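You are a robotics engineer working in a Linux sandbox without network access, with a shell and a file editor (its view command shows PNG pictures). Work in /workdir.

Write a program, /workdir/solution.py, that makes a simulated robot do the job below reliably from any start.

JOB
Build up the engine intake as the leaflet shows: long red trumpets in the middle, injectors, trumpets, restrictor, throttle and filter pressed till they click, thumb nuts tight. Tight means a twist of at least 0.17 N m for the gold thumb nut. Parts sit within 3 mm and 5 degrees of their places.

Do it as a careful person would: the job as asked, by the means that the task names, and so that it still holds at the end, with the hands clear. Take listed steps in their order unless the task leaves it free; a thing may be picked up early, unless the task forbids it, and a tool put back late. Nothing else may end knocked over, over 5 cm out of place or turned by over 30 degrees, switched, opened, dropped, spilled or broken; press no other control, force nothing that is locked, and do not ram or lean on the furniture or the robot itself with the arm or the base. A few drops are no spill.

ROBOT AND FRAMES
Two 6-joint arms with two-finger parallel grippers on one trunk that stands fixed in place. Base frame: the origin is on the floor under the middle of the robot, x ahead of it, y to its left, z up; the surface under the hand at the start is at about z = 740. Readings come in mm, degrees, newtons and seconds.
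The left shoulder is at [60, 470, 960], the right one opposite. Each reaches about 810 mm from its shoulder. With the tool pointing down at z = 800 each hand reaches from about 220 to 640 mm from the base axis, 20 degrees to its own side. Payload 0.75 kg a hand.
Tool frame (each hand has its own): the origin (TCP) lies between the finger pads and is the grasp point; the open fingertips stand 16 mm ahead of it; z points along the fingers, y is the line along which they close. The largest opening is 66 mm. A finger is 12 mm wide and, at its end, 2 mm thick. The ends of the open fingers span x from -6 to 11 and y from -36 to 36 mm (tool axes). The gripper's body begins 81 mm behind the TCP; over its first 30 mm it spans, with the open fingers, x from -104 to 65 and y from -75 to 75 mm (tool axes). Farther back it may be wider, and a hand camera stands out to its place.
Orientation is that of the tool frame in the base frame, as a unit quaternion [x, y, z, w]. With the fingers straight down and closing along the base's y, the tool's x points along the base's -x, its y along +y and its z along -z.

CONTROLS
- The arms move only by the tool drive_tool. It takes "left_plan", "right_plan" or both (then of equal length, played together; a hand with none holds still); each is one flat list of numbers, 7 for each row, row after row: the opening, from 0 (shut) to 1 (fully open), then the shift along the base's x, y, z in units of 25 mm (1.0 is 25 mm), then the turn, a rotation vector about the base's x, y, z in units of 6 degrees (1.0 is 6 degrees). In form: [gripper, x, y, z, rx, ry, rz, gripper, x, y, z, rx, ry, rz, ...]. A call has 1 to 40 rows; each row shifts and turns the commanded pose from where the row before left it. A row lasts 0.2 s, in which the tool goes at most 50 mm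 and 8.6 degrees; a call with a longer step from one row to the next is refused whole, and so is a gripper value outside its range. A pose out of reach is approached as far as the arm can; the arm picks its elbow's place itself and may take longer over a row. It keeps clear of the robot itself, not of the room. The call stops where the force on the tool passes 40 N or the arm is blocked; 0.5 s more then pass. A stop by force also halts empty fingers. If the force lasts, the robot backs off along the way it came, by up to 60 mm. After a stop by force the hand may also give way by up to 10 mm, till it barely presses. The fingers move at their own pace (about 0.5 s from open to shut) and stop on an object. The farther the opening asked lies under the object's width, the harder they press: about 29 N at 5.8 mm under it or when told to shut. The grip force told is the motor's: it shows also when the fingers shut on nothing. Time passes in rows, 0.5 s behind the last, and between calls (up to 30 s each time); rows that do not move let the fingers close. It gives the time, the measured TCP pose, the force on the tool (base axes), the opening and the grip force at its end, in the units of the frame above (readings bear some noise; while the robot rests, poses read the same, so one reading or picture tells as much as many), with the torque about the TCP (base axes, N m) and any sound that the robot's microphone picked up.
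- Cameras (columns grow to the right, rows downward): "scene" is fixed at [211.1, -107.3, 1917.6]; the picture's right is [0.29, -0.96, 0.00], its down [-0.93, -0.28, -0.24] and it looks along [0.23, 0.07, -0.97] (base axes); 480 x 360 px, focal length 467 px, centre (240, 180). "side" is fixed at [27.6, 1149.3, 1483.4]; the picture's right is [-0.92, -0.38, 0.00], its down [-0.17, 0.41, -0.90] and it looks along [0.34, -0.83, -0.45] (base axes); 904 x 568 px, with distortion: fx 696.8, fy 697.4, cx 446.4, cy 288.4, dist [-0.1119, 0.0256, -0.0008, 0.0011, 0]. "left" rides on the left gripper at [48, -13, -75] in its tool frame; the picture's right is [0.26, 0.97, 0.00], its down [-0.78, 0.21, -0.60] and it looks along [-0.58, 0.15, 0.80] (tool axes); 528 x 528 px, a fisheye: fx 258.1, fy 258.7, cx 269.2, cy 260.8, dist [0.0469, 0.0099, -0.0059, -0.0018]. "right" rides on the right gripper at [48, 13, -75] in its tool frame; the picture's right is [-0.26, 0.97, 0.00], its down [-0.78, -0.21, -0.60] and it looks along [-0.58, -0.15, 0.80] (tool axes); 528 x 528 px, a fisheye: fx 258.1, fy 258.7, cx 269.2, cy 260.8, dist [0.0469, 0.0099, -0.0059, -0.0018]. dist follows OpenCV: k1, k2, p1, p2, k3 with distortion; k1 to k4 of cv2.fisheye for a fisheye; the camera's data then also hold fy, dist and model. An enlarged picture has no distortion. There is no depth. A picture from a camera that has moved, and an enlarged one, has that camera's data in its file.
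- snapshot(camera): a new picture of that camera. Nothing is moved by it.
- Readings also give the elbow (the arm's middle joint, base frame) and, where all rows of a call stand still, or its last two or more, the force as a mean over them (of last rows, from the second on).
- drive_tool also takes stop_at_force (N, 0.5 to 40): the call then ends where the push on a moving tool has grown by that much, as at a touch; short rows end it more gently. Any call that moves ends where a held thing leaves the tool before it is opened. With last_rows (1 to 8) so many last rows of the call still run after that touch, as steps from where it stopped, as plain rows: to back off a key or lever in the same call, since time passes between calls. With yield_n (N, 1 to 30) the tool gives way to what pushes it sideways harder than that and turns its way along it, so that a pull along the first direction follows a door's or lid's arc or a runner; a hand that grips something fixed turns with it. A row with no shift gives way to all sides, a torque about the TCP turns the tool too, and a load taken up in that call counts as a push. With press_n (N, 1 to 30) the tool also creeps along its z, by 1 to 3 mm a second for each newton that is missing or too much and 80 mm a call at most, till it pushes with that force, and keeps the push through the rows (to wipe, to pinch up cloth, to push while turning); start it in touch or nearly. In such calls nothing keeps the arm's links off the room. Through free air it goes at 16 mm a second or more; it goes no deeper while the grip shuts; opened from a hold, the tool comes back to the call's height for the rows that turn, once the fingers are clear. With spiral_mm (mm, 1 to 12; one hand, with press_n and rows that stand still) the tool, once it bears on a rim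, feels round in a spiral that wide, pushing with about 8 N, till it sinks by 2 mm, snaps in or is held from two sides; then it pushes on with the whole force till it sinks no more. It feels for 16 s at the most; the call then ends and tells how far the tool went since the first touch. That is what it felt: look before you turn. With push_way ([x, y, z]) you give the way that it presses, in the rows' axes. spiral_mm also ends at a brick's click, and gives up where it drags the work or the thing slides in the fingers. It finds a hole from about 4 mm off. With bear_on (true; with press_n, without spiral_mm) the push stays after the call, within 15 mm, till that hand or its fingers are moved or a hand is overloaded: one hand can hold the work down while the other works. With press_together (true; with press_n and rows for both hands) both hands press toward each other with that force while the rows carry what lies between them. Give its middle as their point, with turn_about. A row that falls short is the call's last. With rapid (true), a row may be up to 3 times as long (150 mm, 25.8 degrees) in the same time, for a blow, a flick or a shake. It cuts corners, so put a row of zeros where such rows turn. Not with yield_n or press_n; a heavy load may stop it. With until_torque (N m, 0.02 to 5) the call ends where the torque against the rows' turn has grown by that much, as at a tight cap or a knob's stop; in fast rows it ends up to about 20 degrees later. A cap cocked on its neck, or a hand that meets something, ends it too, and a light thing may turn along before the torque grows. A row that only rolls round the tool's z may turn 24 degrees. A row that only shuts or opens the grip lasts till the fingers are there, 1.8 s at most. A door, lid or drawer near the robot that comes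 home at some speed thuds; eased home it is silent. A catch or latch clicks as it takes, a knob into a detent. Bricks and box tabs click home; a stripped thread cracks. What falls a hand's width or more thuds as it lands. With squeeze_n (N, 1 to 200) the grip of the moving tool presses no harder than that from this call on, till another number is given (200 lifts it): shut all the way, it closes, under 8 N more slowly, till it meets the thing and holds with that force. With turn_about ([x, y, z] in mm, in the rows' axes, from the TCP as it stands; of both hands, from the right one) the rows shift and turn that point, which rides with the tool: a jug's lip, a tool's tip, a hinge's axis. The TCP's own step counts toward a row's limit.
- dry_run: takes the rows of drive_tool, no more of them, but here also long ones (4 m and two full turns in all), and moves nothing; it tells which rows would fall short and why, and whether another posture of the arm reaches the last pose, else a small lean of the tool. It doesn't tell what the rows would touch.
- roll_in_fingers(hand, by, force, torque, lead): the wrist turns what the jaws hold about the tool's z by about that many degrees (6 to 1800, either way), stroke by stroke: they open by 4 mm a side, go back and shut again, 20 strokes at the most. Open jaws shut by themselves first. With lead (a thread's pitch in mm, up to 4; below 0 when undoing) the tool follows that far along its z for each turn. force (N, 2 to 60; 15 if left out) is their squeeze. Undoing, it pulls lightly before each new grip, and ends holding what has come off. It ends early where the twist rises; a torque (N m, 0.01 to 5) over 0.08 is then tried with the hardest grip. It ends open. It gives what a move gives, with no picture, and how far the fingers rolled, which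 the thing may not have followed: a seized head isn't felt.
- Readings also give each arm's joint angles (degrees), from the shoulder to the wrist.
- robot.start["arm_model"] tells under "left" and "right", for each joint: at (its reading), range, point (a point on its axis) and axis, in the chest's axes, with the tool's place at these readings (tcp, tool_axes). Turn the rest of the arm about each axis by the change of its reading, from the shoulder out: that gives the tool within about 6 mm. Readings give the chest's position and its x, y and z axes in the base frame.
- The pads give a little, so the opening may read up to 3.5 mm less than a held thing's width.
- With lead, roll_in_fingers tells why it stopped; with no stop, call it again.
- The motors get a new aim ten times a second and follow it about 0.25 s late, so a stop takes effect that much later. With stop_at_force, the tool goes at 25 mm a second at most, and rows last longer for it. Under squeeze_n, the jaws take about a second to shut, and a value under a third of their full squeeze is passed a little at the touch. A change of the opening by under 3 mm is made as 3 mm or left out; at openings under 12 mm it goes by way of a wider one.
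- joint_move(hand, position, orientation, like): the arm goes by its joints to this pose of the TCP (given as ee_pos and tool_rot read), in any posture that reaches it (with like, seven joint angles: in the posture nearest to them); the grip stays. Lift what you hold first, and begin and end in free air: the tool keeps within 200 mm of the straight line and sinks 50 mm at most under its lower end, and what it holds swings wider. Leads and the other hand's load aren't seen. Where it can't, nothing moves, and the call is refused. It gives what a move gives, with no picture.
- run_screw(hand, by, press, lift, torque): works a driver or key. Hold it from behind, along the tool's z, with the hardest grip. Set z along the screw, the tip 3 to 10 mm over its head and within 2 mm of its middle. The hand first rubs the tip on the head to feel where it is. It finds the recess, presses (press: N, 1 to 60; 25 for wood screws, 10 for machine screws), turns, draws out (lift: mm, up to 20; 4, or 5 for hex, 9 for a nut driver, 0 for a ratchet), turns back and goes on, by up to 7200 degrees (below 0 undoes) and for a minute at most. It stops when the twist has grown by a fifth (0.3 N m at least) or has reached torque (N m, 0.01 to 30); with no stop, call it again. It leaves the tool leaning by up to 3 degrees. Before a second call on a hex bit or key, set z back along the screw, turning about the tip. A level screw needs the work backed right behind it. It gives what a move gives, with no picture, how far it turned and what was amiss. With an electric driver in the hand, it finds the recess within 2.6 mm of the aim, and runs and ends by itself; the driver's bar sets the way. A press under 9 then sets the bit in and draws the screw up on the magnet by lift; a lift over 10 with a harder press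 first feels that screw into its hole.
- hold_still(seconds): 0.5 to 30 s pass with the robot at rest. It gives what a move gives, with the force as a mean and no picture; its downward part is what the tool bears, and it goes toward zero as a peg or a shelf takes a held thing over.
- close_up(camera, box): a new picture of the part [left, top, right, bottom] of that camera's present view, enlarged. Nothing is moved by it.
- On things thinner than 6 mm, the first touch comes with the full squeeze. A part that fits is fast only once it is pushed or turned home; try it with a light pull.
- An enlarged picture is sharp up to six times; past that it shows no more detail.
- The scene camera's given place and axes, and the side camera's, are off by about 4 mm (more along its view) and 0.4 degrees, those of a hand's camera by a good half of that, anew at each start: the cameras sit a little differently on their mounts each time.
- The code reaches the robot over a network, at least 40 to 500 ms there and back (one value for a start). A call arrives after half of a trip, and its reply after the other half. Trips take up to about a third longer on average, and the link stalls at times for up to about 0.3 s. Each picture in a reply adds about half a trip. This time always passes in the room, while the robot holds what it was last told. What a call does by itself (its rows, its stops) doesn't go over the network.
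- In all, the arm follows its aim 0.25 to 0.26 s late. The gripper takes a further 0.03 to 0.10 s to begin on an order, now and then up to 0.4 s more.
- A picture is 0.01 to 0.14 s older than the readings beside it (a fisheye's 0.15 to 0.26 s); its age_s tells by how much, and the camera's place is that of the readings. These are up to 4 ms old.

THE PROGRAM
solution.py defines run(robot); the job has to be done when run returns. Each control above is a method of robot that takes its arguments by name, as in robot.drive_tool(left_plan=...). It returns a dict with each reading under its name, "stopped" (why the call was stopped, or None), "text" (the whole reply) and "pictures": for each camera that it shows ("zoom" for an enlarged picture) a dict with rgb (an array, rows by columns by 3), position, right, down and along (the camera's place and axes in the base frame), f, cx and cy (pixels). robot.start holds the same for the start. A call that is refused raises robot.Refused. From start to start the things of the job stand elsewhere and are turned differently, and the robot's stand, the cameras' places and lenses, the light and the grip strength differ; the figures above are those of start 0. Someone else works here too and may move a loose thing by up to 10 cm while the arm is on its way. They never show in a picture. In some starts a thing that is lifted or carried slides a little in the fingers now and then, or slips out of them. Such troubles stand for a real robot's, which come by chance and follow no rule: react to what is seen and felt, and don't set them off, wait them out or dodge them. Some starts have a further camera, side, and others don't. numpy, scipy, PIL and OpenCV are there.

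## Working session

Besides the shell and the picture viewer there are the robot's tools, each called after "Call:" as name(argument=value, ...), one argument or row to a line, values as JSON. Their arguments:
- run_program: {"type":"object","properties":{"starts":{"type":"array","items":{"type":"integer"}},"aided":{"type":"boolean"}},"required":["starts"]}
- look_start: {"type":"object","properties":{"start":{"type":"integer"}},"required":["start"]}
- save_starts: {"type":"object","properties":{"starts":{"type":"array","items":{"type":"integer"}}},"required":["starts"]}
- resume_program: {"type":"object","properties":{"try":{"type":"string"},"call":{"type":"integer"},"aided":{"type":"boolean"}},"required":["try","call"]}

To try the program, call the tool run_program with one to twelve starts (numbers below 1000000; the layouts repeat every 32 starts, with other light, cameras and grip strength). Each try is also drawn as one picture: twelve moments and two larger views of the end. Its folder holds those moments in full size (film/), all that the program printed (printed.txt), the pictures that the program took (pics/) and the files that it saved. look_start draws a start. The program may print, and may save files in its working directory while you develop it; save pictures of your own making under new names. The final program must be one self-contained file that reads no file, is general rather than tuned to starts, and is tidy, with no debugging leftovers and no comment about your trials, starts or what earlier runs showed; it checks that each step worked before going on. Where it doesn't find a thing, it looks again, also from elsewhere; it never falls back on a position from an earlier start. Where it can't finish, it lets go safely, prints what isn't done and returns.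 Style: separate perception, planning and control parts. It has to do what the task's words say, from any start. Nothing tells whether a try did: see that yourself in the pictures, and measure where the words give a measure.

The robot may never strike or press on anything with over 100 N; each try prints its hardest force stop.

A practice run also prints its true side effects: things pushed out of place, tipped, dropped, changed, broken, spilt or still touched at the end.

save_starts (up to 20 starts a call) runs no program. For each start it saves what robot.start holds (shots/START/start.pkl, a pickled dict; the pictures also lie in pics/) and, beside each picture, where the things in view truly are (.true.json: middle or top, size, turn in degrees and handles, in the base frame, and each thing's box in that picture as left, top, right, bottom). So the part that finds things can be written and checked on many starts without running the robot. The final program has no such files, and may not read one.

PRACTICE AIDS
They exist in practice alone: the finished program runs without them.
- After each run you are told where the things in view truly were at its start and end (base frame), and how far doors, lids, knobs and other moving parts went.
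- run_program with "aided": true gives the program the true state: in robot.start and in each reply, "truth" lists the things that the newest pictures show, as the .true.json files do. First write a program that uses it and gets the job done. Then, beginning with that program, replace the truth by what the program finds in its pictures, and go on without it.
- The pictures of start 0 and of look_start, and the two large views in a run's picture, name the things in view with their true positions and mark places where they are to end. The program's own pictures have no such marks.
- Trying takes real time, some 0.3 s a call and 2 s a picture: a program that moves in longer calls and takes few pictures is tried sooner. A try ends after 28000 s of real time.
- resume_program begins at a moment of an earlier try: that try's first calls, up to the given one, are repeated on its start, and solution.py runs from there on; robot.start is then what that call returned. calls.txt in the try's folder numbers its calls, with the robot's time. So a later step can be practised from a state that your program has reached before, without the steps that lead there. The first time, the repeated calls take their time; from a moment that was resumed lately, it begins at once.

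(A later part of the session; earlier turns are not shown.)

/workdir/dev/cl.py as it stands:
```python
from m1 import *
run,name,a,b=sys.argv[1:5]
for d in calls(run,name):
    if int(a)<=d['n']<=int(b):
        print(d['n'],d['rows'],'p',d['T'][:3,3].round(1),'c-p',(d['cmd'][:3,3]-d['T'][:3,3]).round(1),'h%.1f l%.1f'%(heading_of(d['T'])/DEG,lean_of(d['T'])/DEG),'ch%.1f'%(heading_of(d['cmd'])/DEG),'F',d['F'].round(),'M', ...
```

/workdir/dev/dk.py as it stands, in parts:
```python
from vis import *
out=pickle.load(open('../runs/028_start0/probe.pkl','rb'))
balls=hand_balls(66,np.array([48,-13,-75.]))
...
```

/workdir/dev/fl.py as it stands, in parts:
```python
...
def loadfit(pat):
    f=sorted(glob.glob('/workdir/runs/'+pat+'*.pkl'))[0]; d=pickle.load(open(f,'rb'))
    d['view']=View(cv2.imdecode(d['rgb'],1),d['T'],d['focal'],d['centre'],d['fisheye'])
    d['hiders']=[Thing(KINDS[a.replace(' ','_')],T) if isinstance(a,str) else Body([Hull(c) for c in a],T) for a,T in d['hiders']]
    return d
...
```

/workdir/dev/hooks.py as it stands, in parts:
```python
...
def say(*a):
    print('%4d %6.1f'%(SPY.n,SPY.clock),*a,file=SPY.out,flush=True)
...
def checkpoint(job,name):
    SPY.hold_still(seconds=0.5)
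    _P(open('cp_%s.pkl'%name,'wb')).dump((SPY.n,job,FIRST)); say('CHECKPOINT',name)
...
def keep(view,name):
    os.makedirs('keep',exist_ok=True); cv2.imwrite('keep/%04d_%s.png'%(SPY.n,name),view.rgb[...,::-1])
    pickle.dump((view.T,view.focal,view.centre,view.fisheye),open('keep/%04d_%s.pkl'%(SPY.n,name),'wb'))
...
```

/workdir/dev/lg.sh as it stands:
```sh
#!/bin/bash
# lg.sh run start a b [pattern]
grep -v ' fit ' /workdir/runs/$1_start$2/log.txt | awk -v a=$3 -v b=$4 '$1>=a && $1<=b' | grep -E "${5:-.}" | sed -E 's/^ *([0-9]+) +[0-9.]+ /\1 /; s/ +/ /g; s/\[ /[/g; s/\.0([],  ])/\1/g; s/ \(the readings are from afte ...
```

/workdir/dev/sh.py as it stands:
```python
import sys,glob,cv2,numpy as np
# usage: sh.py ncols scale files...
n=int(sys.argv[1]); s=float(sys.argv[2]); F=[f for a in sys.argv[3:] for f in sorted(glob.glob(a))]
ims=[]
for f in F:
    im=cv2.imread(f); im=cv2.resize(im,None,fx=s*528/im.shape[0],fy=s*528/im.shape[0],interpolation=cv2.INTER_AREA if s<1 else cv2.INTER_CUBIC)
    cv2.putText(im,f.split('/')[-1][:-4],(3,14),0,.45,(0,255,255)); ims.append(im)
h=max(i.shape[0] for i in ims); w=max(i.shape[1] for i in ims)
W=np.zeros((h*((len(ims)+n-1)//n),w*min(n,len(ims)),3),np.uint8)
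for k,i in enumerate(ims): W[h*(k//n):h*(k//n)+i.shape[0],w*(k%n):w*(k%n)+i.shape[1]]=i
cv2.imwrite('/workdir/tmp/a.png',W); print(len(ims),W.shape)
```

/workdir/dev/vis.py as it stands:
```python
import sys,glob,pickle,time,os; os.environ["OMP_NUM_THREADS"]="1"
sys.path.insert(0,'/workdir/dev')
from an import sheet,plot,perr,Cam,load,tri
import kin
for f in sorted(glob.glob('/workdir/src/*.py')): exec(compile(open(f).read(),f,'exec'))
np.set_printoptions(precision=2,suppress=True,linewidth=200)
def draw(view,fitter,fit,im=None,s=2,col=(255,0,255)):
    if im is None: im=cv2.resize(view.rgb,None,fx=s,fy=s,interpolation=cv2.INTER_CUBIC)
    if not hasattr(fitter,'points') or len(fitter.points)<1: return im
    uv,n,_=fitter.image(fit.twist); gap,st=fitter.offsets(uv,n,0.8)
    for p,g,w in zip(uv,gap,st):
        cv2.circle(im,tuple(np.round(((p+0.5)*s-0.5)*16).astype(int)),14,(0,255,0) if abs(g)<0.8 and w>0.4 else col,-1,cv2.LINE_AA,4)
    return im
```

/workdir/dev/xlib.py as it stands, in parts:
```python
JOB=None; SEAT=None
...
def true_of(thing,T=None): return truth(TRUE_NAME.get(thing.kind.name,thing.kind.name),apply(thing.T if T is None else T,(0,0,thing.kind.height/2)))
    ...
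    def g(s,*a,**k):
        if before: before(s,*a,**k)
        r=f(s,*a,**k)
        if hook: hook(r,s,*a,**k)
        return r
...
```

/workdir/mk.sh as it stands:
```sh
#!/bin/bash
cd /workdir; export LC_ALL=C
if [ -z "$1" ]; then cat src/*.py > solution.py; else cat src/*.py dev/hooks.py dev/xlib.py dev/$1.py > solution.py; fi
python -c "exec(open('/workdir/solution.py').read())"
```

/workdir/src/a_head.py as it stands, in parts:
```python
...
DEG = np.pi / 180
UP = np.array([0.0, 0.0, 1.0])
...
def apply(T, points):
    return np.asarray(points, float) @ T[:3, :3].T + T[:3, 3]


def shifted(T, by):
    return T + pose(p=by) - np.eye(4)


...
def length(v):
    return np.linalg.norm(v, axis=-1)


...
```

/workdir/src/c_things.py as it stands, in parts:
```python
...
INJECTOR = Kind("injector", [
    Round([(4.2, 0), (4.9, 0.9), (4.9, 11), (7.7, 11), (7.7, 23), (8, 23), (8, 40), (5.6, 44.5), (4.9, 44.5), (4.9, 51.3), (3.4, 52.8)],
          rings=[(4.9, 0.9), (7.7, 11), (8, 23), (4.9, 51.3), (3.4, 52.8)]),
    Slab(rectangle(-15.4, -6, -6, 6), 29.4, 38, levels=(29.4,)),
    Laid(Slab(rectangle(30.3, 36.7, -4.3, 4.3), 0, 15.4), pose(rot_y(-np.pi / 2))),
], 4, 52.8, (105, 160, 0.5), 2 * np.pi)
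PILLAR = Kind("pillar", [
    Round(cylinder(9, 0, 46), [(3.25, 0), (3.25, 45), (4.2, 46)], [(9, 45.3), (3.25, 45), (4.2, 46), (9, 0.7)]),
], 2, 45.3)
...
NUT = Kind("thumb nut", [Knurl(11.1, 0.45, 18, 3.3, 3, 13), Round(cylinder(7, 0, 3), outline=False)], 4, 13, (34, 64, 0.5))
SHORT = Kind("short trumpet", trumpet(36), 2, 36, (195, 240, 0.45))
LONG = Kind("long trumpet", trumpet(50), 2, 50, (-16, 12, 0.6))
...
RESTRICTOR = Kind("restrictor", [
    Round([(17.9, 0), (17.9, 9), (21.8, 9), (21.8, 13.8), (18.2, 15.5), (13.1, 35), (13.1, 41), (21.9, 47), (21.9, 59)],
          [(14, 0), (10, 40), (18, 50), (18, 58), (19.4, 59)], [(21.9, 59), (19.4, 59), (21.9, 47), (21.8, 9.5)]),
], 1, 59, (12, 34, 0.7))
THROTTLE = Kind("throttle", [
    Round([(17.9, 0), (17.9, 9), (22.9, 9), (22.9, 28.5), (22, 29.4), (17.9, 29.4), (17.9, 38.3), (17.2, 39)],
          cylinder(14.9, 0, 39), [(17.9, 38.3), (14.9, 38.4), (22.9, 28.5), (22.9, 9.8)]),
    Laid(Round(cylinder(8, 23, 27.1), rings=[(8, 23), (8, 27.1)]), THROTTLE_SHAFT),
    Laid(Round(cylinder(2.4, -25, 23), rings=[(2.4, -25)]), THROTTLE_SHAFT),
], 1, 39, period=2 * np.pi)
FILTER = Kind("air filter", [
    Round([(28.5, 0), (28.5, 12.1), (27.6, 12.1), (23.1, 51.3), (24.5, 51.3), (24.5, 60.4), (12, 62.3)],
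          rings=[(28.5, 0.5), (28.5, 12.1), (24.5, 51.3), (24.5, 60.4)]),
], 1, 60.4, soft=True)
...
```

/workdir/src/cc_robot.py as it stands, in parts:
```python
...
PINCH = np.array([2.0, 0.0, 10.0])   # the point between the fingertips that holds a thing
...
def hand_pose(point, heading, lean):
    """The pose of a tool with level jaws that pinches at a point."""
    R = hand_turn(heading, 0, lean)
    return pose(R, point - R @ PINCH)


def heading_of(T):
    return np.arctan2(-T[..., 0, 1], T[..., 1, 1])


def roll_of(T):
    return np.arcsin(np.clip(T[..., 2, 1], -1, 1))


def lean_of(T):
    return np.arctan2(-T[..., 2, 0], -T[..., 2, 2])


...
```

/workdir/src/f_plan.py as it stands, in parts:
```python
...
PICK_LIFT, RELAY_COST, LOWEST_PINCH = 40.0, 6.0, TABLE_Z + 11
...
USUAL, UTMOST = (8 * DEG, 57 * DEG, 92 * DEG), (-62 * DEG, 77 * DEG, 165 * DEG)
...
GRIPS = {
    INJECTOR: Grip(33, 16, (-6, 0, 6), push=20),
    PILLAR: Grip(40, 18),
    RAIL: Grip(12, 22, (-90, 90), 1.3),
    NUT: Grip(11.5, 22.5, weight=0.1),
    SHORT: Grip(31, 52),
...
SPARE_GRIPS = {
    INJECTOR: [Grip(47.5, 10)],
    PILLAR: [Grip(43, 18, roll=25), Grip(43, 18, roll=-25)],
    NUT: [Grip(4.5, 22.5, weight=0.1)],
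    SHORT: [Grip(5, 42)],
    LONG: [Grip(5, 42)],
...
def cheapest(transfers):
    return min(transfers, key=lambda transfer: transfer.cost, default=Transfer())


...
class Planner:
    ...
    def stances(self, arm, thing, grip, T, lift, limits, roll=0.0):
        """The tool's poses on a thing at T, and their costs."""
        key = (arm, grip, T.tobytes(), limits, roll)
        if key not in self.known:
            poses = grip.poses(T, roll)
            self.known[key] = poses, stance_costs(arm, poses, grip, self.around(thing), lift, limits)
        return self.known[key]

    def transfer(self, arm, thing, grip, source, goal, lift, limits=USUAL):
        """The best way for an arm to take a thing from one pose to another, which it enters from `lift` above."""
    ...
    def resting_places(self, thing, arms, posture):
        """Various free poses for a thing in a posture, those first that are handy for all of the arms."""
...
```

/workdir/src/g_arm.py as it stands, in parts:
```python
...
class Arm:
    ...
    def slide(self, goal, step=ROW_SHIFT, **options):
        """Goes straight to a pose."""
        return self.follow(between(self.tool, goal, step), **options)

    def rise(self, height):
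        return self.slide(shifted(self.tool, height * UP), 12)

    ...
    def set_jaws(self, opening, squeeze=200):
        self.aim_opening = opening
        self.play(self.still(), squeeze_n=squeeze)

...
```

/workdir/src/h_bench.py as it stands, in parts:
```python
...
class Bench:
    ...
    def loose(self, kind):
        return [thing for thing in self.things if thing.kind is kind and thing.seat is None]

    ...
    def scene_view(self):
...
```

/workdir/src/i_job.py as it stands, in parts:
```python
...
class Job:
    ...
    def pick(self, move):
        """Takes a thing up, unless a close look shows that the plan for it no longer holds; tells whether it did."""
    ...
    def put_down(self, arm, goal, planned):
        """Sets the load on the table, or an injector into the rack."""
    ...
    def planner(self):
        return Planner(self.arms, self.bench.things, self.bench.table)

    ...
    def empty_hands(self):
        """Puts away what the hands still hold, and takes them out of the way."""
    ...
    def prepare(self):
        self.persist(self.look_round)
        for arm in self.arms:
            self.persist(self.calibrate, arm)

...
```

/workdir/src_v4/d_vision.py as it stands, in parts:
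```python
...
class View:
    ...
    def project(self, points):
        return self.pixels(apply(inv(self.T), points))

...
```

```bash
cd /workdir/dev && cat > th2.py <<'EOF'
from fl import *
ims=[]
for p in sys.argv[1:]:
    d=loadfit(p); v=d['view']; c=v.project(apply(d['fit'],(0,0,20))); h=int(42*v.focal[0]/length(apply(d['fit'],(0,0,20))-v.T[:3,3]))
    im=cv2.getRectSubPix(v.rgb,(2*h,2*h),tuple(map(float,c))); ims.append(cv2.resize(im,(400,400),interpolation=cv2.INTER_CUBIC))
while len(ims)%3: ims.append(ims[0]*0)
cv2.imwrite('../tmp/a.png',np.vstack([np.hstack(ims[k:k+3]) for k in range(0,len(ims),3)])[...,::-1])
EOF
a=$(ls ../runs/025_start0/fits/*throttle*.pkl | head -1 | sed 's/..\/runs\///;s/.pkl//'); b=$(ls ../runs/027_start3/fits/*throttle*.pkl | head -1| sed 's/..\/runs\///;s/.pkl//'); python th2.py 025_start3/fits/1600 025_start3/fits/1623 025_start3/fits/1631 025_start3/fits/1648 $a $b
```

```text
(no output)
```

View /workdir/tmp/a.png

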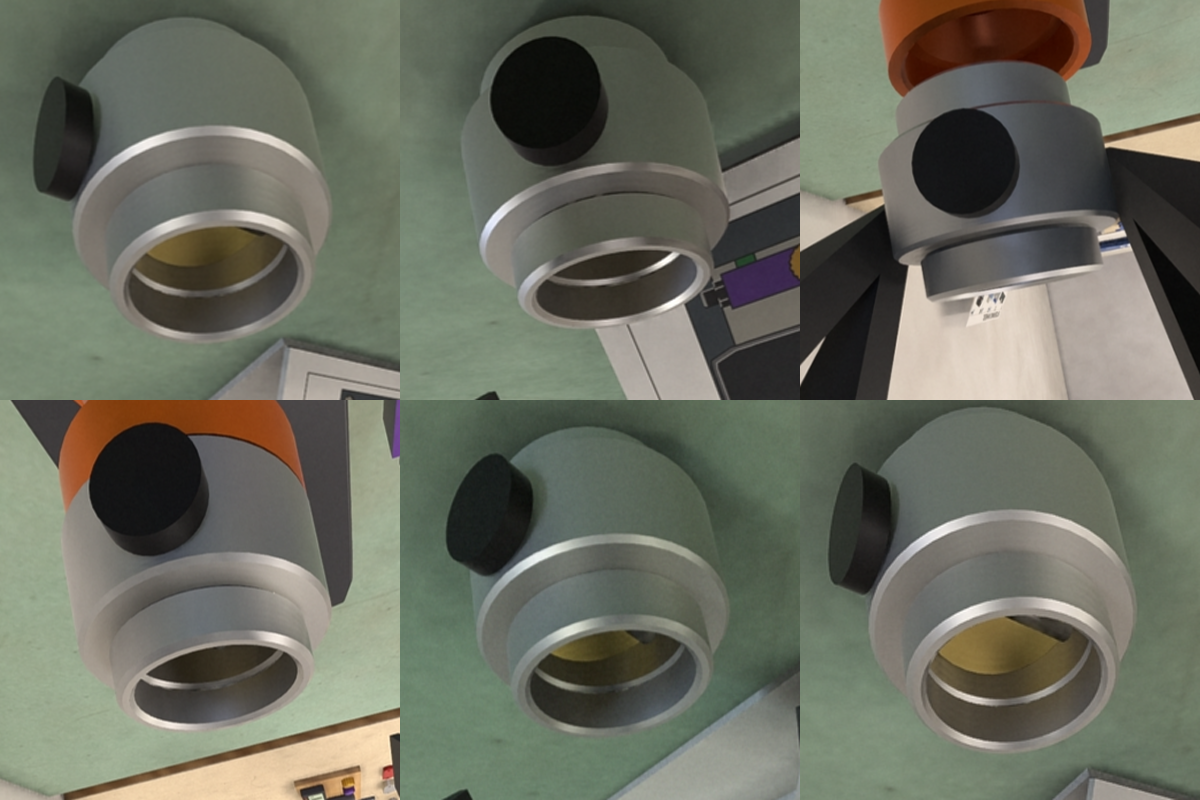

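```bash
cd /workdir && cat > dev/x13.py <<'EOF'
def lay(job,thing,posture,rng):
    P=job.planner(); kind=thing.kind
    for limits in (UTMOST,):
        opts=[]
        for arm in job.arms:
            for grip in [GRIPS[kind]]+[g for g in SPARE_GRIPS.get(kind,[]) if not g.roll]:
                if np.isinf(P.stances(arm,thing,grip,thing.T,PICK_LIFT,limits)[1].min()): continue
                pl=P.resting_places(thing,(arm,),posture)
                for k in rng.permutation(len(pl))[:8]: opts.append(P.transfer(arm,thing,grip,thing.T,pl[k],PICK_LIFT,limits))
    m=cheapest(opts)
    if m.arm is None: say('no way',kind.name); return
    say('LAY',kind.name,m.arm.name,'lean',round(lean_of(m.pick)/DEG),round(lean_of(m.place)/DEG),'roll',round(roll_of(m.pick)/DEG),round(roll_of(m.place)/DEG),m.goal[:3,3],m.goal[:3,2])
    if job.pick(m): job.put_down(m.arm,m.goal,m.place); say('laid',*true_of(thing))
def drop(job,thing,rng):
    P=job.planner(); kind=thing.kind
    m=cheapest(P.transfer(arm,thing,GRIPS[kind],thing.T,shifted(thing.T,0.1*UP),PICK_LIFT) for arm in job.arms)
    if m.arm is None or not job.pick(m): return
    a=m.arm; T=a.tool; l=lean_of(T); l2=l-rng.uniform(35,60)*DEG
    a.slide(hand_pose(apply(T,PINCH)+5*UP,heading_of(T),l2),20); a.load=None; a.set_jaws(66); a.rise(30); say('dropped',kind.name,*true_of(thing))
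def main(robot):
    global JOB,SEAT
    start=int(os.getcwd().split('start')[-1]); rng=np.random.default_rng(start)
    job=JOB=Job(robot); job.prepare(); checkpoint(job,'cal'); b=job.bench
    for kind,n in ((INJECTOR,1),(SHORT,0),(LONG,0),(LONG,1),(RESTRICTOR,0),(THROTTLE,0),(FILTER,0),(PILLAR,0),(NUT,0),(NUT,1)):
        try:
            thing=b.loose(kind)[n]
            if start%2: drop(job,thing,rng)
            else:
                lay(job,thing,kind.lying,rng)
                if (kind,n) in ((LONG,1),(NUT,1)) or kind in (RESTRICTOR,FILTER,THROTTLE) and rng.random()<0.4: lay(job,thing,kind.flipped,rng)
        except Mishap:
            try: job.empty_hands()
            except Mishap: job.empty_hands()
    job.empty_hands(); keep(b.scene_view(),'plan'); checkpoint(job,'laid')
    pickle.dump([(t.kind.name,t.T) for t in b.things],open('believed.pkl','wb'))
EOF
./mk.sh x13 && echo ok
```

```text
ok
```

Call:
run_program(
  starts=[32,35,38,41],
  aided=true,
)

```text
start 32: the program ran to its end; ended at 574 s after 268 calls; force stops 0; side effects: none; picture: runs/030_start32/film.png
truly, at the start (base frame, mm): rail pillar middle [574.0, 230.0, 763.0], turned -113.0 degrees; rail pillar middle [697.0, 183.0, 763.0], turned -118.0 degrees; fuel rail middle [296.0, -78.0, 749.0], turned -83.0 degrees; plenum cover middle [596.0, 344.0, 778.0], turned 1.0 degrees; fuel injector middle [383.0, 102.0, 773.0], turned -83.0 degrees; fuel injector middle [390.0, 48.0, 773.0], turned -83.0 degrees; fuel injector middle [396.0, -7.0, 773.0], turned -83.0 degrees; fuel injector middle [403.0, -61.0, 773.0], turned -83.0 degrees; gold thumb nut middle [328.0, 114.0, 746.0], turned -94.0 degrees; gold thumb nut middle [306.0, 165.0, 746.0],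 turned -103.0 degrees; short intake trumpet middle [344.0, -258.0, 758.0], turned -93.0 degrees; long intake trumpet middle [317.0, -342.0, 765.0], turned -124.0 degrees; long intake trumpet middle [492.0, -240.0, 765.0], turned -101.0 degrees; short intake trumpet middle [420.0, -395.0, 758.0], turned -108.0 degrees; gold thumb nut middle [524.0, 135.0, 746.0], turned -76.0 degrees; gold thumb nut middle [624.0, 174.0, 746.0], turned -63.0 degrees
truly, at the end (base frame, mm): rail pillar middle [574.0, 230.0, 763.0], turned -113.0 degrees; rail pillar middle [474.0, 218.0, 748.0], turned 136.0 degrees; fuel rail middle [296.0, -78.0, 749.0], turned -83.0 degrees; plenum cover middle [547.0, 399.0, 778.0], turned 1.0 degrees; fuel injector middle [383.0, 103.0, 773.0], turned -83.0 degrees; fuel injector middle [389.0, 48.0, 773.0], turned -83.0 degrees; fuel injector middle [411.0, -322.0, 752.0], turned -90.0 degrees; fuel injector middle [403.0, -61.0, 773.0], turned -83.0 degrees; gold thumb nut middle [328.0, 114.0, 746.0], turned -94.0 degrees; gold thumb nut middle [306.0, 165.0, 746.0], turned -103.0 degrees; short intake trumpet middle [344.0, -258.0, 758.0], turned -93.0 degrees; long intake trumpet middle [381.0, -165.0, 763.0], turned -104.0 degrees; long intake trumpet middle [531.0, -259.0, 765.0], turned 169.0 degrees; short intake trumpet middle [446.0, -387.0, 762.0], turned -60.0 degrees; gold thumb nut middle [378.0, 247.0, 751.0], turned 46.0 degrees; gold thumb nut middle [383.0, 184.0, 751.0], turned 1.0 degrees
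real 491s

start 35: the program ran to its end; ended at 244 s after 143 calls; force stops 0; side effects: none; picture: runs/030_start35/film.png
truly, at the start (base frame, mm): rail pillar middle [608.0, 207.0, 763.0], turned -61.0 degrees; rail pillar middle [676.0, 220.0, 763.0], turned -112.0 degrees; fuel rail middle [270.0, 10.0, 749.0], turned -83.0 degrees; plenum cover middle [474.0, 373.0, 778.0], turned 19.0 degrees; fuel injector middle [348.0, 48.0, 773.0], turned -87.0 degrees; fuel injector middle [351.0, -7.0, 773.0], turned -87.0 degrees; fuel injector middle [353.0, -62.0, 773.0], turned -87.0 degrees; fuel injector middle [356.0, -117.0, 773.0], turned -87.0 degrees; gold thumb nut middle [316.0, 179.0, 746.0], turned -111.0 degrees; gold thumb nut middle [366.0, 159.0, 746.0], turned -62.0 degrees; short intake trumpet middle [367.0, -195.0, 758.0], turned -87.0 degrees; long intake trumpet middle [286.0, -197.0, 765.0], turned -60.0 degrees; long intake trumpet middle [469.0, -210.0, 765.0], turned -97.0 degrees; short intake trumpet middle [402.0, -413.0, 758.0], turned -77.0 degrees; gold thumb nut middle [497.0, 206.0, 746.0], turned -92.0 degrees; gold thumb nut middle [574.0, 258.0, 746.0], turned -63.0 degrees
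truly, at the end (base frame, mm): 
106 MISHAP the air filter is not where it was
132 MISHAP the thumb nut is not where it was
real 186s

start 38: the program ran to its end; ended at 208 s after 86 calls; force stops 1, the hardest at 40 N; side effects: intake trumpet1 is still touched; picture: runs/030_start38/film.png
truly, at the start (base frame, mm): rail pillar middle [652.0, 249.0, 763.0], turned -129.0 degrees; rail pillar middle [576.0, 209.0, 763.0], turned -124.0 degrees; fuel rail middle [306.0, 42.0, 749.0], turned -97.0 degrees; plenum cover middle [440.0, 389.0, 778.0], turned 30.0 degrees; fuel injector middle [405.0, 171.0, 773.0], turned -98.0 degrees; fuel injector middle [397.0, 117.0, 773.0], turned -98.0 degrees; fuel injector middle [389.0, 62.0, 773.0], turned -98.0 degrees; fuel injector middle [381.0, 8.0, 773.0], turned -98.0 degrees; gold thumb nut middle [318.0, 249.0, 746.0], turned -110.0 degrees; gold thumb nut middle [486.0, 194.0, 746.0], turned -99.0 degrees; short intake trumpet middle [345.0, -178.0, 758.0], turned -89.0 degrees; long intake trumpet middle [324.0, -270.0, 765.0], turned -89.0 degrees; long intake trumpet middle [527.0, -169.0, 765.0], turned -66.0 degrees; short intake trumpet middle [578.0, -417.0, 758.0], turned -57.0 degrees; gold thumb nut middle [378.0, 229.0, 746.0], turned -104.0 degrees; gold thumb nut middle [440.0, 238.0, 746.0], turned -99.0 degrees
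truly, at the end (base frame, mm): rail pillar middle [652.0, 249.0, 763.0], turned -129.0 degrees; rail pillar middle [576.0, 209.0, 763.0], turned -124.0 degrees; fuel rail middle [306.0, 42.0, 749.0], turned -97.0 degrees; plenum cover middle [440.0, 389.0, 778.0], turned 30.0 degrees; fuel injector middle [405.0, 171.0, 773.0], turned -98.0 degrees; fuel injector middle [397.0, 117.0, 773.0], turned -98.0 degrees; fuel injector middle [389.0, 62.0, 773.0], turned -98.0 degrees; fuel injector middle [381.0, 8.0, 773.0], turned -98.0 degrees; gold thumb nut middle [318.0, 249.0, 746.0], turned -110.0 degrees; gold thumb nut middle [486.0, 194.0, 746.0], turned -99.0 degrees; short intake trumpet middle [446.0, -395.0, 762.0], turned -144.0 degrees; long intake trumpet middle [330.0, -269.0, 781.0], turned -154.0 degrees; long intake trumpet middle [527.0, -169.0, 765.0], turned -66.0 degrees; short intake trumpet middle [578.0, -417.0, 758.0], turned -57.0 degrees; gold thumb nut middle [378.0, 229.0, 746.0], turned -104.0 degrees; gold thumb nut middle [440.0, 238.0, 746.0], turned -99.0 degrees
47 MISHAP the fingers missed the injector
78 MISHAP the long trumpet doesn't show in the fingers
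82 MISHAP the long trumpet doesn't show in the fingers
86 MISHAP the long trumpet doesn't show in the fingers
 {kind.name} doesn't show in the fingers")
<run_path>.Mishap: the long trumpet doesn't show in the fingers

During handling of the above exception, another exception occurred:

Traceback (most recent call last):
  File "solution.py", line 2019, in run
    try: main(SPY)
         ~~~~^^^^^
  File "solution.py", line 2120, in main
    except Mishap: job.empty_hands()
                   ~~~~~~~~~~~~~~~^^
  File "solution.py", line 1898, in empty_hands
    self.put_down(arm, *self.planner().put_away(arm))
    ~~~~~~~~~~~~~^^^^^^^^^^^^^^^^^^^^^^^^^^^^^^^^^^^^
  File "solution.py", line 1721, in put_down
    self.bench.check_load(arm)
    ~~~~~~~~~~~~~~~~~~~~~^^^^^
  File "solution.py", line 2050, in g
    r=f(s,*a,**k)
  File "solution.py", line 1579, in check_load
    raise Mishap(f"the {kind.name} doesn't show in the fingers")
<run_path>.Mishap: the long trumpet doesn't show in the fingers

real 176s

start 41: the program ran to its end; ended at 276 s after 165 calls; force stops 0; side effects: none; picture: runs/030_start41/film.png
truly, at the start (base frame, mm): rail pillar middle [476.0, 125.0, 763.0], turned -56.0 degrees; rail pillar middle [552.0, 197.0, 763.0], turned -83.0 degrees; fuel rail middle [303.0, -39.0, 749.0], turned -89.0 degrees; plenum cover middle [508.0, 300.0, 778.0], turned 8.0 degrees; fuel injector middle [356.0, 65.0, 773.0], turned -74.0 degrees; fuel injector middle [371.0, 12.0, 773.0], turned -74.0 degrees; fuel injector middle [386.0, -41.0, 773.0], turned -74.0 degrees; fuel injector middle [401.0, -94.0, 773.0], turned -74.0 degrees; gold thumb nut middle [350.0, 127.0, 746.0], turned -127.0 degrees; gold thumb nut middle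 [426.0, 136.0, 746.0], turned -88.0 degrees; short intake trumpet middle [470.0, -205.0, 758.0], turned -103.0 degrees; long intake trumpet middle [393.0, -354.0, 765.0], turned -101.0 degrees; long intake trumpet middle [624.0, -189.0, 765.0], turned -78.0 degrees; short intake trumpet middle [410.0, -460.0, 758.0], turned -87.0 degrees; gold thumb nut middle [361.0, 172.0, 746.0], turned -91.0 degrees; gold thumb nut middle [611.0, 165.0, 746.0], turned -121.0 degrees
truly, at the end (base frame, mm): rail pillar middle [534.0, 137.0, 748.0], turned 107.0 degrees; rail pillar middle [552.0, 197.0, 763.0], turned -83.0 degrees; fuel rail middle [303.0, -39.0, 749.0], turned -89.0 degrees; plenum cover middle [508.0, 300.0, 778.0], turned 8.0 degrees; fuel injector middle [356.0, 65.0, 773.0], turned -74.0 degrees; fuel injector middle [371.0, 12.0, 773.0], turned -74.0 degrees; fuel injector middle [340.0, -59.0, 750.0], turned 149.0 degrees; fuel injector middle [401.0, -94.0, 773.0], turned -74.0 degrees; gold thumb nut middle [350.0, 127.0, 746.0], turned -127.0 degrees; gold thumb nut middle [403.0, 222.0, 746.0], turned -174.0 degrees; short intake trumpet middle [470.0, -205.0, 758.0], turned -103.0 degrees; long intake trumpet middle [449.0, -319.0, 765.0], turned -36.0 degrees; long intake trumpet middle [556.0, -211.0, 763.0], turned -104.0 degrees; short intake trumpet middle [478.0, -483.0, 758.0], turned -132.0 degrees; gold thumb nut middle [303.0, 194.0, 746.0], turned 141.0 degrees; gold thumb nut middle [611.0, 165.0, 746.0], turned -121.0 degrees
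real 205s
```

```bash
cd /workdir && for s in 32 38; do echo == $s; dev/lg.sh 030 $s 41 300 'LAY|laid|MISH|load|down|UNSET|no way|!' | cut -c1-130; done; python dev/sh.py 2 0.55 'runs/030_start*/keep/*plan.png'
```

```text
== 32
41 LAY injector right lean 60 -30 roll 0 0 [383.6 -330. 748. ] [1. 0. 0.]
49 load [-0.3 1.7 0.8] tilt 0.6 open 15 T [394, -7] z[790, 843] yaw -85 tilt 1
51 load [-0.2 1.8 0.8] tilt 89.9 open 15 T [410, -325] z[753, 779] yaw -90 tilt 90
56 down [1.9 1.1 1.3]
59 laid T [411, -322] z[738, 765] yaw -90 tilt 90
59 LAY short trumpet right lean -30 49 roll 0 10 [452.49 -377.51 759.18] [-0.69 -0.69 0.19]
67 load [1.5 1. -1.9] tilt 1.6 open 49.5 T [422, -395] z[786, 825] yaw -107 tilt 3
69 load [1.5 1.1 -1.8] tilt 79 open 49.5 T [439, -383] z[735, 813] yaw -54 tilt 79
76 down [3.7 3.5 -1.5]
79 laid T [446, -387] z[722, 802] yaw -60 tilt 78
79 LAY long trumpet right lean -30 53 roll 0 0 [404.81 -180. 759.96] [-0.99 0. 0.12]
86 load [1.1 2.2 -0.4] tilt 1.2 open 49.8 T [318, -340] z[786, 837] yaw -126 tilt 1
88 load [1.1 2.2 -0.4] tilt 82.4 open 49.8 T [376, -171] z[739, 813] yaw -107 tilt 82
91 down [4.8 0.3 -2.4]
94 laid T [381, -165] z[726, 800] yaw -104 tilt 82
94 LAY long trumpet right lean 60 -23 roll 0 10 [332.45 -372.45 759.96] [0.7 -0.7 0.12]
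102 load [-1.8 1.7 0.3] tilt 0.8 open 50.8 T [491, -240] z[785, 835] yaw -101 tilt 1
104 load [-1.8 1.7 0.4] tilt 82.6 open 50.8 T [348, -384] z[747, 811] yaw -178 tilt 83
107 down [4.7 3.6 -4.1]
110 laid T [353, -380] z[728, 797] yaw 79 tilt 82
110 LAY long trumpet right lean -27 70 roll 0 0 [530. -270. 790.] [-0. 0. -1.]
118 load [0.5 1.8 -0.2] tilt 82.5 open 38.8 T [352, -379] z[773, 842] yaw 79 tilt 83
120 load [0.5 1.8 -0.2] tilt 179.2 open 38.8 T [527, -263] z[754, 804] yaw 168 tilt 179
125 down [3.2 2.2 0.8]
128 laid T [531, -259] z[740, 790] yaw 169 tilt 180
128 LAY restrictor right lean 60 -30 roll 0 10 [410. -299.5 761.9] [0. 1. 0.]
135 load [-0.4 1.8 -1.8] tilt 1.5 open 41.9
137 load [-0.4 2. -1.8] tilt 89.7 open 41.9
143 down [1.8 0.7 2.8]
146 laid
146 LAY restrictor right lean 45 -45 roll 0 0 [350. -390. 799.] [0. 0. -1.]
153 load [-2. 1.7 0.3] tilt 90.2 open 43.0
155 load [-2. 1.8 0.2] tilt 179.7 open 43.0
160 down [1.1 2. -1. ]
163 laid
163 LAY throttle right lean 65 -25 roll 0 0 [440. -289.5 762.9] [0. 1. 0.]
170 load [0.2 1.7 0.2] tilt 1 open 35.3
172 load [0.2 1.7 0.2] tilt 89.7 open 35.3
181 down [1.1 6.9 -4. ]
184 laid
184 LAY throttle right lean 45 -45 roll 0 0 [440. -270. 779.] [0. 0. -1.]
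186 LAY air filter right lean 70 -24 roll 0 0 [530. -391.05 769.36] [0. 1. -0.08]
194 load [-1.8 1.6 -0.1] tilt 0.1 open 45.3
196 load [-1.9 1.8 -0. ] tilt 94.6 open 45.3
200 down [2.1 -0.3 -1. ]
203 laid
203 LAY pillar left lean 65 -25 roll 0 0 [486.26 226.26 749. ] [-0.71 -0.71 0. ]
213 load [0. 0.9 -2. ] tilt 0.7 open 15.9 T [696, 185] z[783, 829] yaw -117 tilt 1
215 load [0. 0.8 -3. ] tilt 90.4 open 15.9 T [469, 218] z[755, 779] yaw 135 tilt 90
219 down [1.1 -0.9 -0.2]
222 laid T [474, 218] z[737, 760] yaw 136 tilt 90
222 LAY thumb nut left lean 50 -40 roll 0 0 [375.4 244.6 751.1] [0.71 -0.71 0. ]
229 load [4.1 0.5 5.1] tilt 0.4 open 20.5 T [525, 135] z[784, 797] yaw -70 tilt 0
231 load [4. 0.6 5.3] tilt 89.3 open 20.5 T [378, 244] z[755, 784] yaw 43 tilt 89
235 down [0.3 0.2 -1.8]
238 laid T [378, 247] z[736, 766] yaw 46 tilt 90
238 LAY thumb nut left lean -35 55 roll 0 0 [380. 173.5 751.1] [0. 1. 0.]
247 load [-6.6 0.7 3.9] tilt 1.5 open 20.5 T [621, 176] z[782, 795] yaw -60 tilt 1
249 load [-6.7 0.7 4. ] tilt 89.6 open 20.5 T [382, 184] z[754, 783] yaw 1 tilt 89
254 down [3.4 -2. 0.8]
257 laid T [383, 184] z[736, 766] yaw 1 tilt 90
257 no way thumb nut
268 CHECKPOINT laid
== 38
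41 LAY injector right lean 65 -25 roll 0 0 [443.6 -390. 748. ] [1. 0. 0.]
47 MISHAP the fingers missed the injector
48 LAY short trumpet right lean -20 59 roll 0 -10 [452.49 -402.49 759.18] [-0.69 0.69 0.19]
57 load [1.4 -0.1 -0.8] tilt 1 open 49.4 T [344, -177] z[785, 822] yaw -89 tilt 1
59 load [1.7 0.1 -0.4] tilt 76.9 open 49 T [444, -396] z[740, 819] yaw -146 tilt 77
64 down [1.8 -0.3 -1.2]
67 laid T [446, -395] z[723, 801] yaw -144 tilt 78
67 LAY long trumpet right lean -25 58 roll 0 10 [350. -155.19 759.96] [-0. -0.99 0.12]
70 ! {} row 5 (right hand): FORCE 40 N; CMD=MEAS []
78 MISHAP the long trumpet doesn't show in the fingers
82 MISHAP the long trumpet doesn't show in the fingers
86 MISHAP the long trumpet doesn't show in the fingers
3 (580, 1116, 3)
```

View /workdir/tmp/a.png

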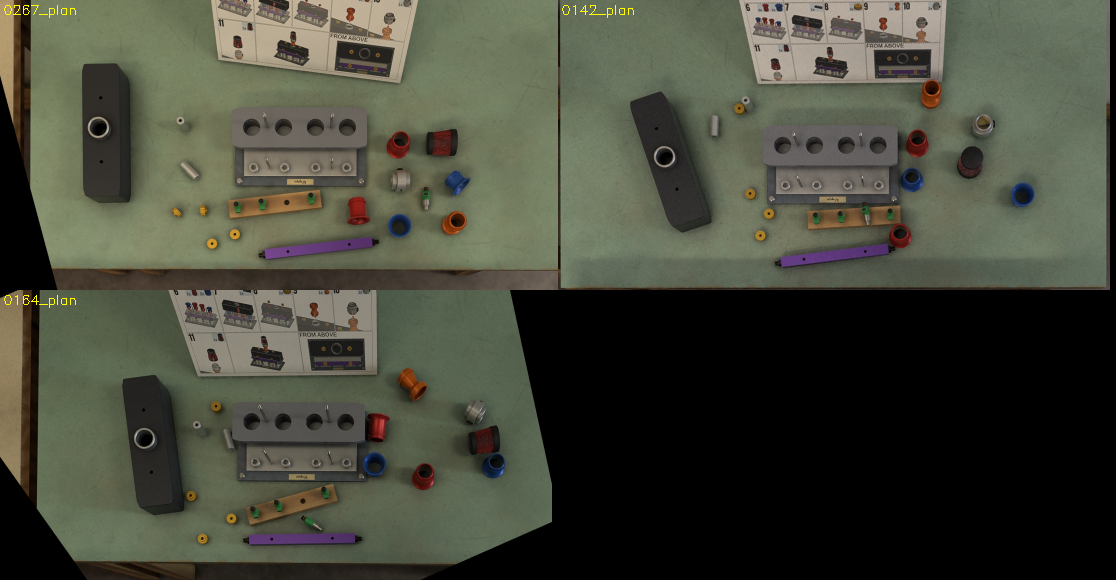

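```bash
cd /workdir && sed -n '/^  41 /,/^  48 /p;/^  67 /,/^  79 /p' runs/030_start38/log.txt | cut -c1-160; cd dev; python cl.py 030_start38 right 42 47; python cl.py 030_start38 right 68 76; cd ..; python dev/sh.py 3 0.5 'runs/030_start38/fits/004[23]*.jpg' 'runs/030_start38/fits/0069*.jpg' 'runs/030_start38/fits/007[0-7]*.jpg'
```

```text
  41  102.3 CHECKPOINT cal
  41  102.3 LAY injector right lean 65 -25 roll 0 0 [ 443.6 -390.   748. ] [1. 0. 0.]
  43  109.4   fit injector sup 0.56 n 181 [-2.5   1.02  2.86  0.11 -0.02 -0.67] 0.3s
  47  116.7 MISHAP the fingers missed the injector
  48  125.3 LAY short trumpet right lean -20 59 roll 0 -10 [ 452.49 -402.49  759.18] [-0.69  0.69  0.19]
  67  171.9 laid T [446.0, -395.0] z[723.0, 801.0] yaw -144.0 tilt 78
  67  171.9 LAY long trumpet right lean -25 58 roll 0 10 [ 350.   -155.19  759.96] [-0.   -0.99  0.12]
  69  182.3   fit long_trumpet sup 0.93 n 153 [ 3.62  1.4   0.45 -0.06  0.08 -0.  ] 0.3s
  70  185.0   !  {} row 5 (right hand): the force on the tool passed its limit at 40 N (the readings are from after the stop); CMD=MEAS []
  76  193.6   fit long_trumpet sup 0.14 n 128 [ 3.43  1.47 -3.07 -1.69  3.7  -0.  ] 0.3s
  77  193.6   fit long_trumpet sup 0.23 n 127 [  5.04   0.95 -16.65   1.32  12.63  -0.  ] 0.3s
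  78  193.6   fit long_trumpet sup 0.17 n 192 [ 0.47 -0.12 -0.66  0.18 -0.08 -0.  ] 0.4s
  78  193.6 MISHAP the long trumpet doesn't show in the fingers
  80  199.9   fit long_trumpet sup 0.13 n 128 [ 3.11  1.56 -3.05 -1.7   3.35 -0.  ] 0.3s
  81  199.9   fit long_trumpet sup 0.24 n 110 [ 3.58 -0.9  -9.76  2.63  5.22 -0.  ] 0.3s
  82  199.9   fit long_trumpet sup 0.18 n 156 [-0.2   0.16 -0.41 -0.06  0.07  0.  ] 0.4s
  82  199.9 MISHAP the long trumpet doesn't show in the fingers
  84  205.4   fit long_trumpet sup 0.11 n 129 [ 2.8   1.54 -3.27 -1.66  2.98 -0.  ] 0.3s
  85  205.4   fit long_trumpet sup 0.23 n 110 [ 3.68 -0.49 -9.52  3.36  5.23 -0.  ] 0.3s
  86  205.4   fit long_trumpet sup 0.18 n 155 [-0.13  0.2  -0.35  0.06  0.41  0.  ] 0.4s
  86  205.4 MISHAP the long trumpet doesn't show in the fingers
  86  205.4 Traceback (most recent call last):
  File "solution.py", line 2116, in main
    lay(job,thing,kind.lying,rng)
    ~~~^^^^^^^^^^^^^^^^^^^^^^^^^^
  File "solution.py", line 2100, in lay
    if job.pick(m): job.put_down(m.arm,m.goal,m.place); say('laid',*true_of(thing))
       ~~~~~~~~^^^
  File "solution.py", line 1681, in pick
    self.bench.check_load(arm)
    ~~~~~~~~~~~~~~~~~~~~~^^^^^
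  File "solution.py", line 2050, in g
    r=f(s,*a,**k)
  File "solution.py", line 1579, in check_load
    raise Mishap(f"the {kind.name} doesn't show in the fingers")
<run_path>.Mishap: the long trumpet doesn't show in the fingers

During handling of the above exception, another exception occurred:

Traceback (most recent call last):
  File "solution.py", line 2119, in main
    try: job.empty_hands()
         ~~~~~~~~~~~~~~~^^
  File "solution.py", line 1898, in empty_hands
    self.put_down(arm, *self.planner().put_away(arm))
    ~~~~~~~~~~~~~^^^^^^^^^^^^^^^^^^^^^^^^^^^^^^^^^^^^
  File "solution.py", line 1721, in put_down
    self.bench.check_load(arm)
    ~~~~~~~~~~~~~~~~~~~~~^^^^^
  File "solution.py", line 2050, in g
    r=f(s,*a,**k)
  File "solution.py", line 1579, in check_load
    raise Mishap(f"the {kind.name} doesn't show in the fingers")
<run_path>.Mishap: the long trumpet doesn't show in the fingers

During handling of the above exception, another exception occurred:

Traceback (most recent call last):
  File "solution.py", line 2019, in run
    try: main(SPY)
         ~~~~^^^^^
  File "solution.py", line 2120, in main
    except Mishap: job.empty_hands()
                   ~~~~~~~~~~~~~~~^^
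  File "solution.py", line 1898, in empty_hands
    self.put_down(arm, *self.planner().put_away(arm))
    ~~~~~~~~~~~~~^^^^^^^^^^^^^^^^^^^^^^^^^^^^^^^^^^^^
  File "solution.py", line 1721, in put_down
    self.bench.check_load(arm)
    ~~~~~~~~~~~~~~~~~~~~~^^^^^
  File "solution.py", line 2050, in g
    r=f(s,*a,**k)
  File "solution.py", line 1579, in check_load
    raise Mishap(f"the {kind.name} doesn't show in the fingers")
<run_path>.Mishap: the long trumpet doesn't show in the fingers

42 12 p [ 327.1  514.8 -123.1] c-p [ 2.1  4.5 -0.3] h20.5 l62.4 ch19.9 F [ -4. -10.   5.] M [ 0.04 -0.04 -0.06] 22.4 
44 5 p [ 330.   516.1 -160.1] c-p [1.4 3.5 0.8] h19.5 l62.5 ch18.7 F [ -4. -12.   5.] M [0.02 0.08 0.19] 22.4 
45 3 p [ 329.4  514.7 -162.4] c-p [1.1 4.  0.8] h19.0 l61.9 ch18.5 F [-2. -7.  3.] M [0.05 0.11 0.17] 22.4 
46 1 p [ 329.6  515.2 -162. ] c-p [0.9 3.5 0.4] h19.1 l62.0 ch18.5 F [-1. -3.  3.] M [ 0.02 -0.02  0.12] 14.8 
47 1 p [ 329.3  514.3 -163.2] c-p [1.2 4.4 1.6] h19.1 l61.6 ch18.5 F [-2. -8.  4.] M [ 0.   -0.03  0.08] 21.7 
68 26 p [ 264.9  207.9 -154.8] c-p [  2.4  -3.3 -10.5] h40.1 l-23.3 ch40.1 F [-5. -1. 11.] M [ 0.26 -0.06  0.04] 54.3 
70 5 p [ 271.4  221.7 -173.8] c-p [0. 0. 0.] h40.3 l-21.0 ch40.3 F [2. 1. 2.] M [-0.07  0.13  0.01] 54.0 row 5 (right hand): the force on the tool passed its limit 
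71 3 p [ 267.5  209.  -193.4] c-p [-2.6 -0.2 -3.2] h39.1 l-23.0 ch39.3 F [-0.  0.  3.] M [ 0.04 -0.07  0.02] 54.0 
72 3 p [ 260.7  210.4 -200.6] c-p [-0.7  0.1 -2.3] h39.7 l-24.1 ch39.9 F [-0.  0.  4.] M [-0.14  0.25 -0.09] 54.0 
73 3 p [ 264.4  208.5 -199.9] c-p [3.4 2.  6.1] h39.0 l-23.8 ch39.3 F [ 6.  6. -6.] M [-0.13  0.26 -0.07] 54.0 
74 1 p [ 264.9  208.3 -199.6] c-p [2.9 2.2 5.8] h39.1 l-23.6 ch39.3 F [4. 2. 0.] M [ 0.03 -0.02 -0.01] 49.4 
75 6 p [ 266.1  209.2 -154.8] c-p [3.3 3.4 7.7] h39.3 l-23.3 ch39.6 F [ 0.  1. -7.] M [ 0.21 -0.19 -0.09] 49.4 
4 (528, 792, 3)
```

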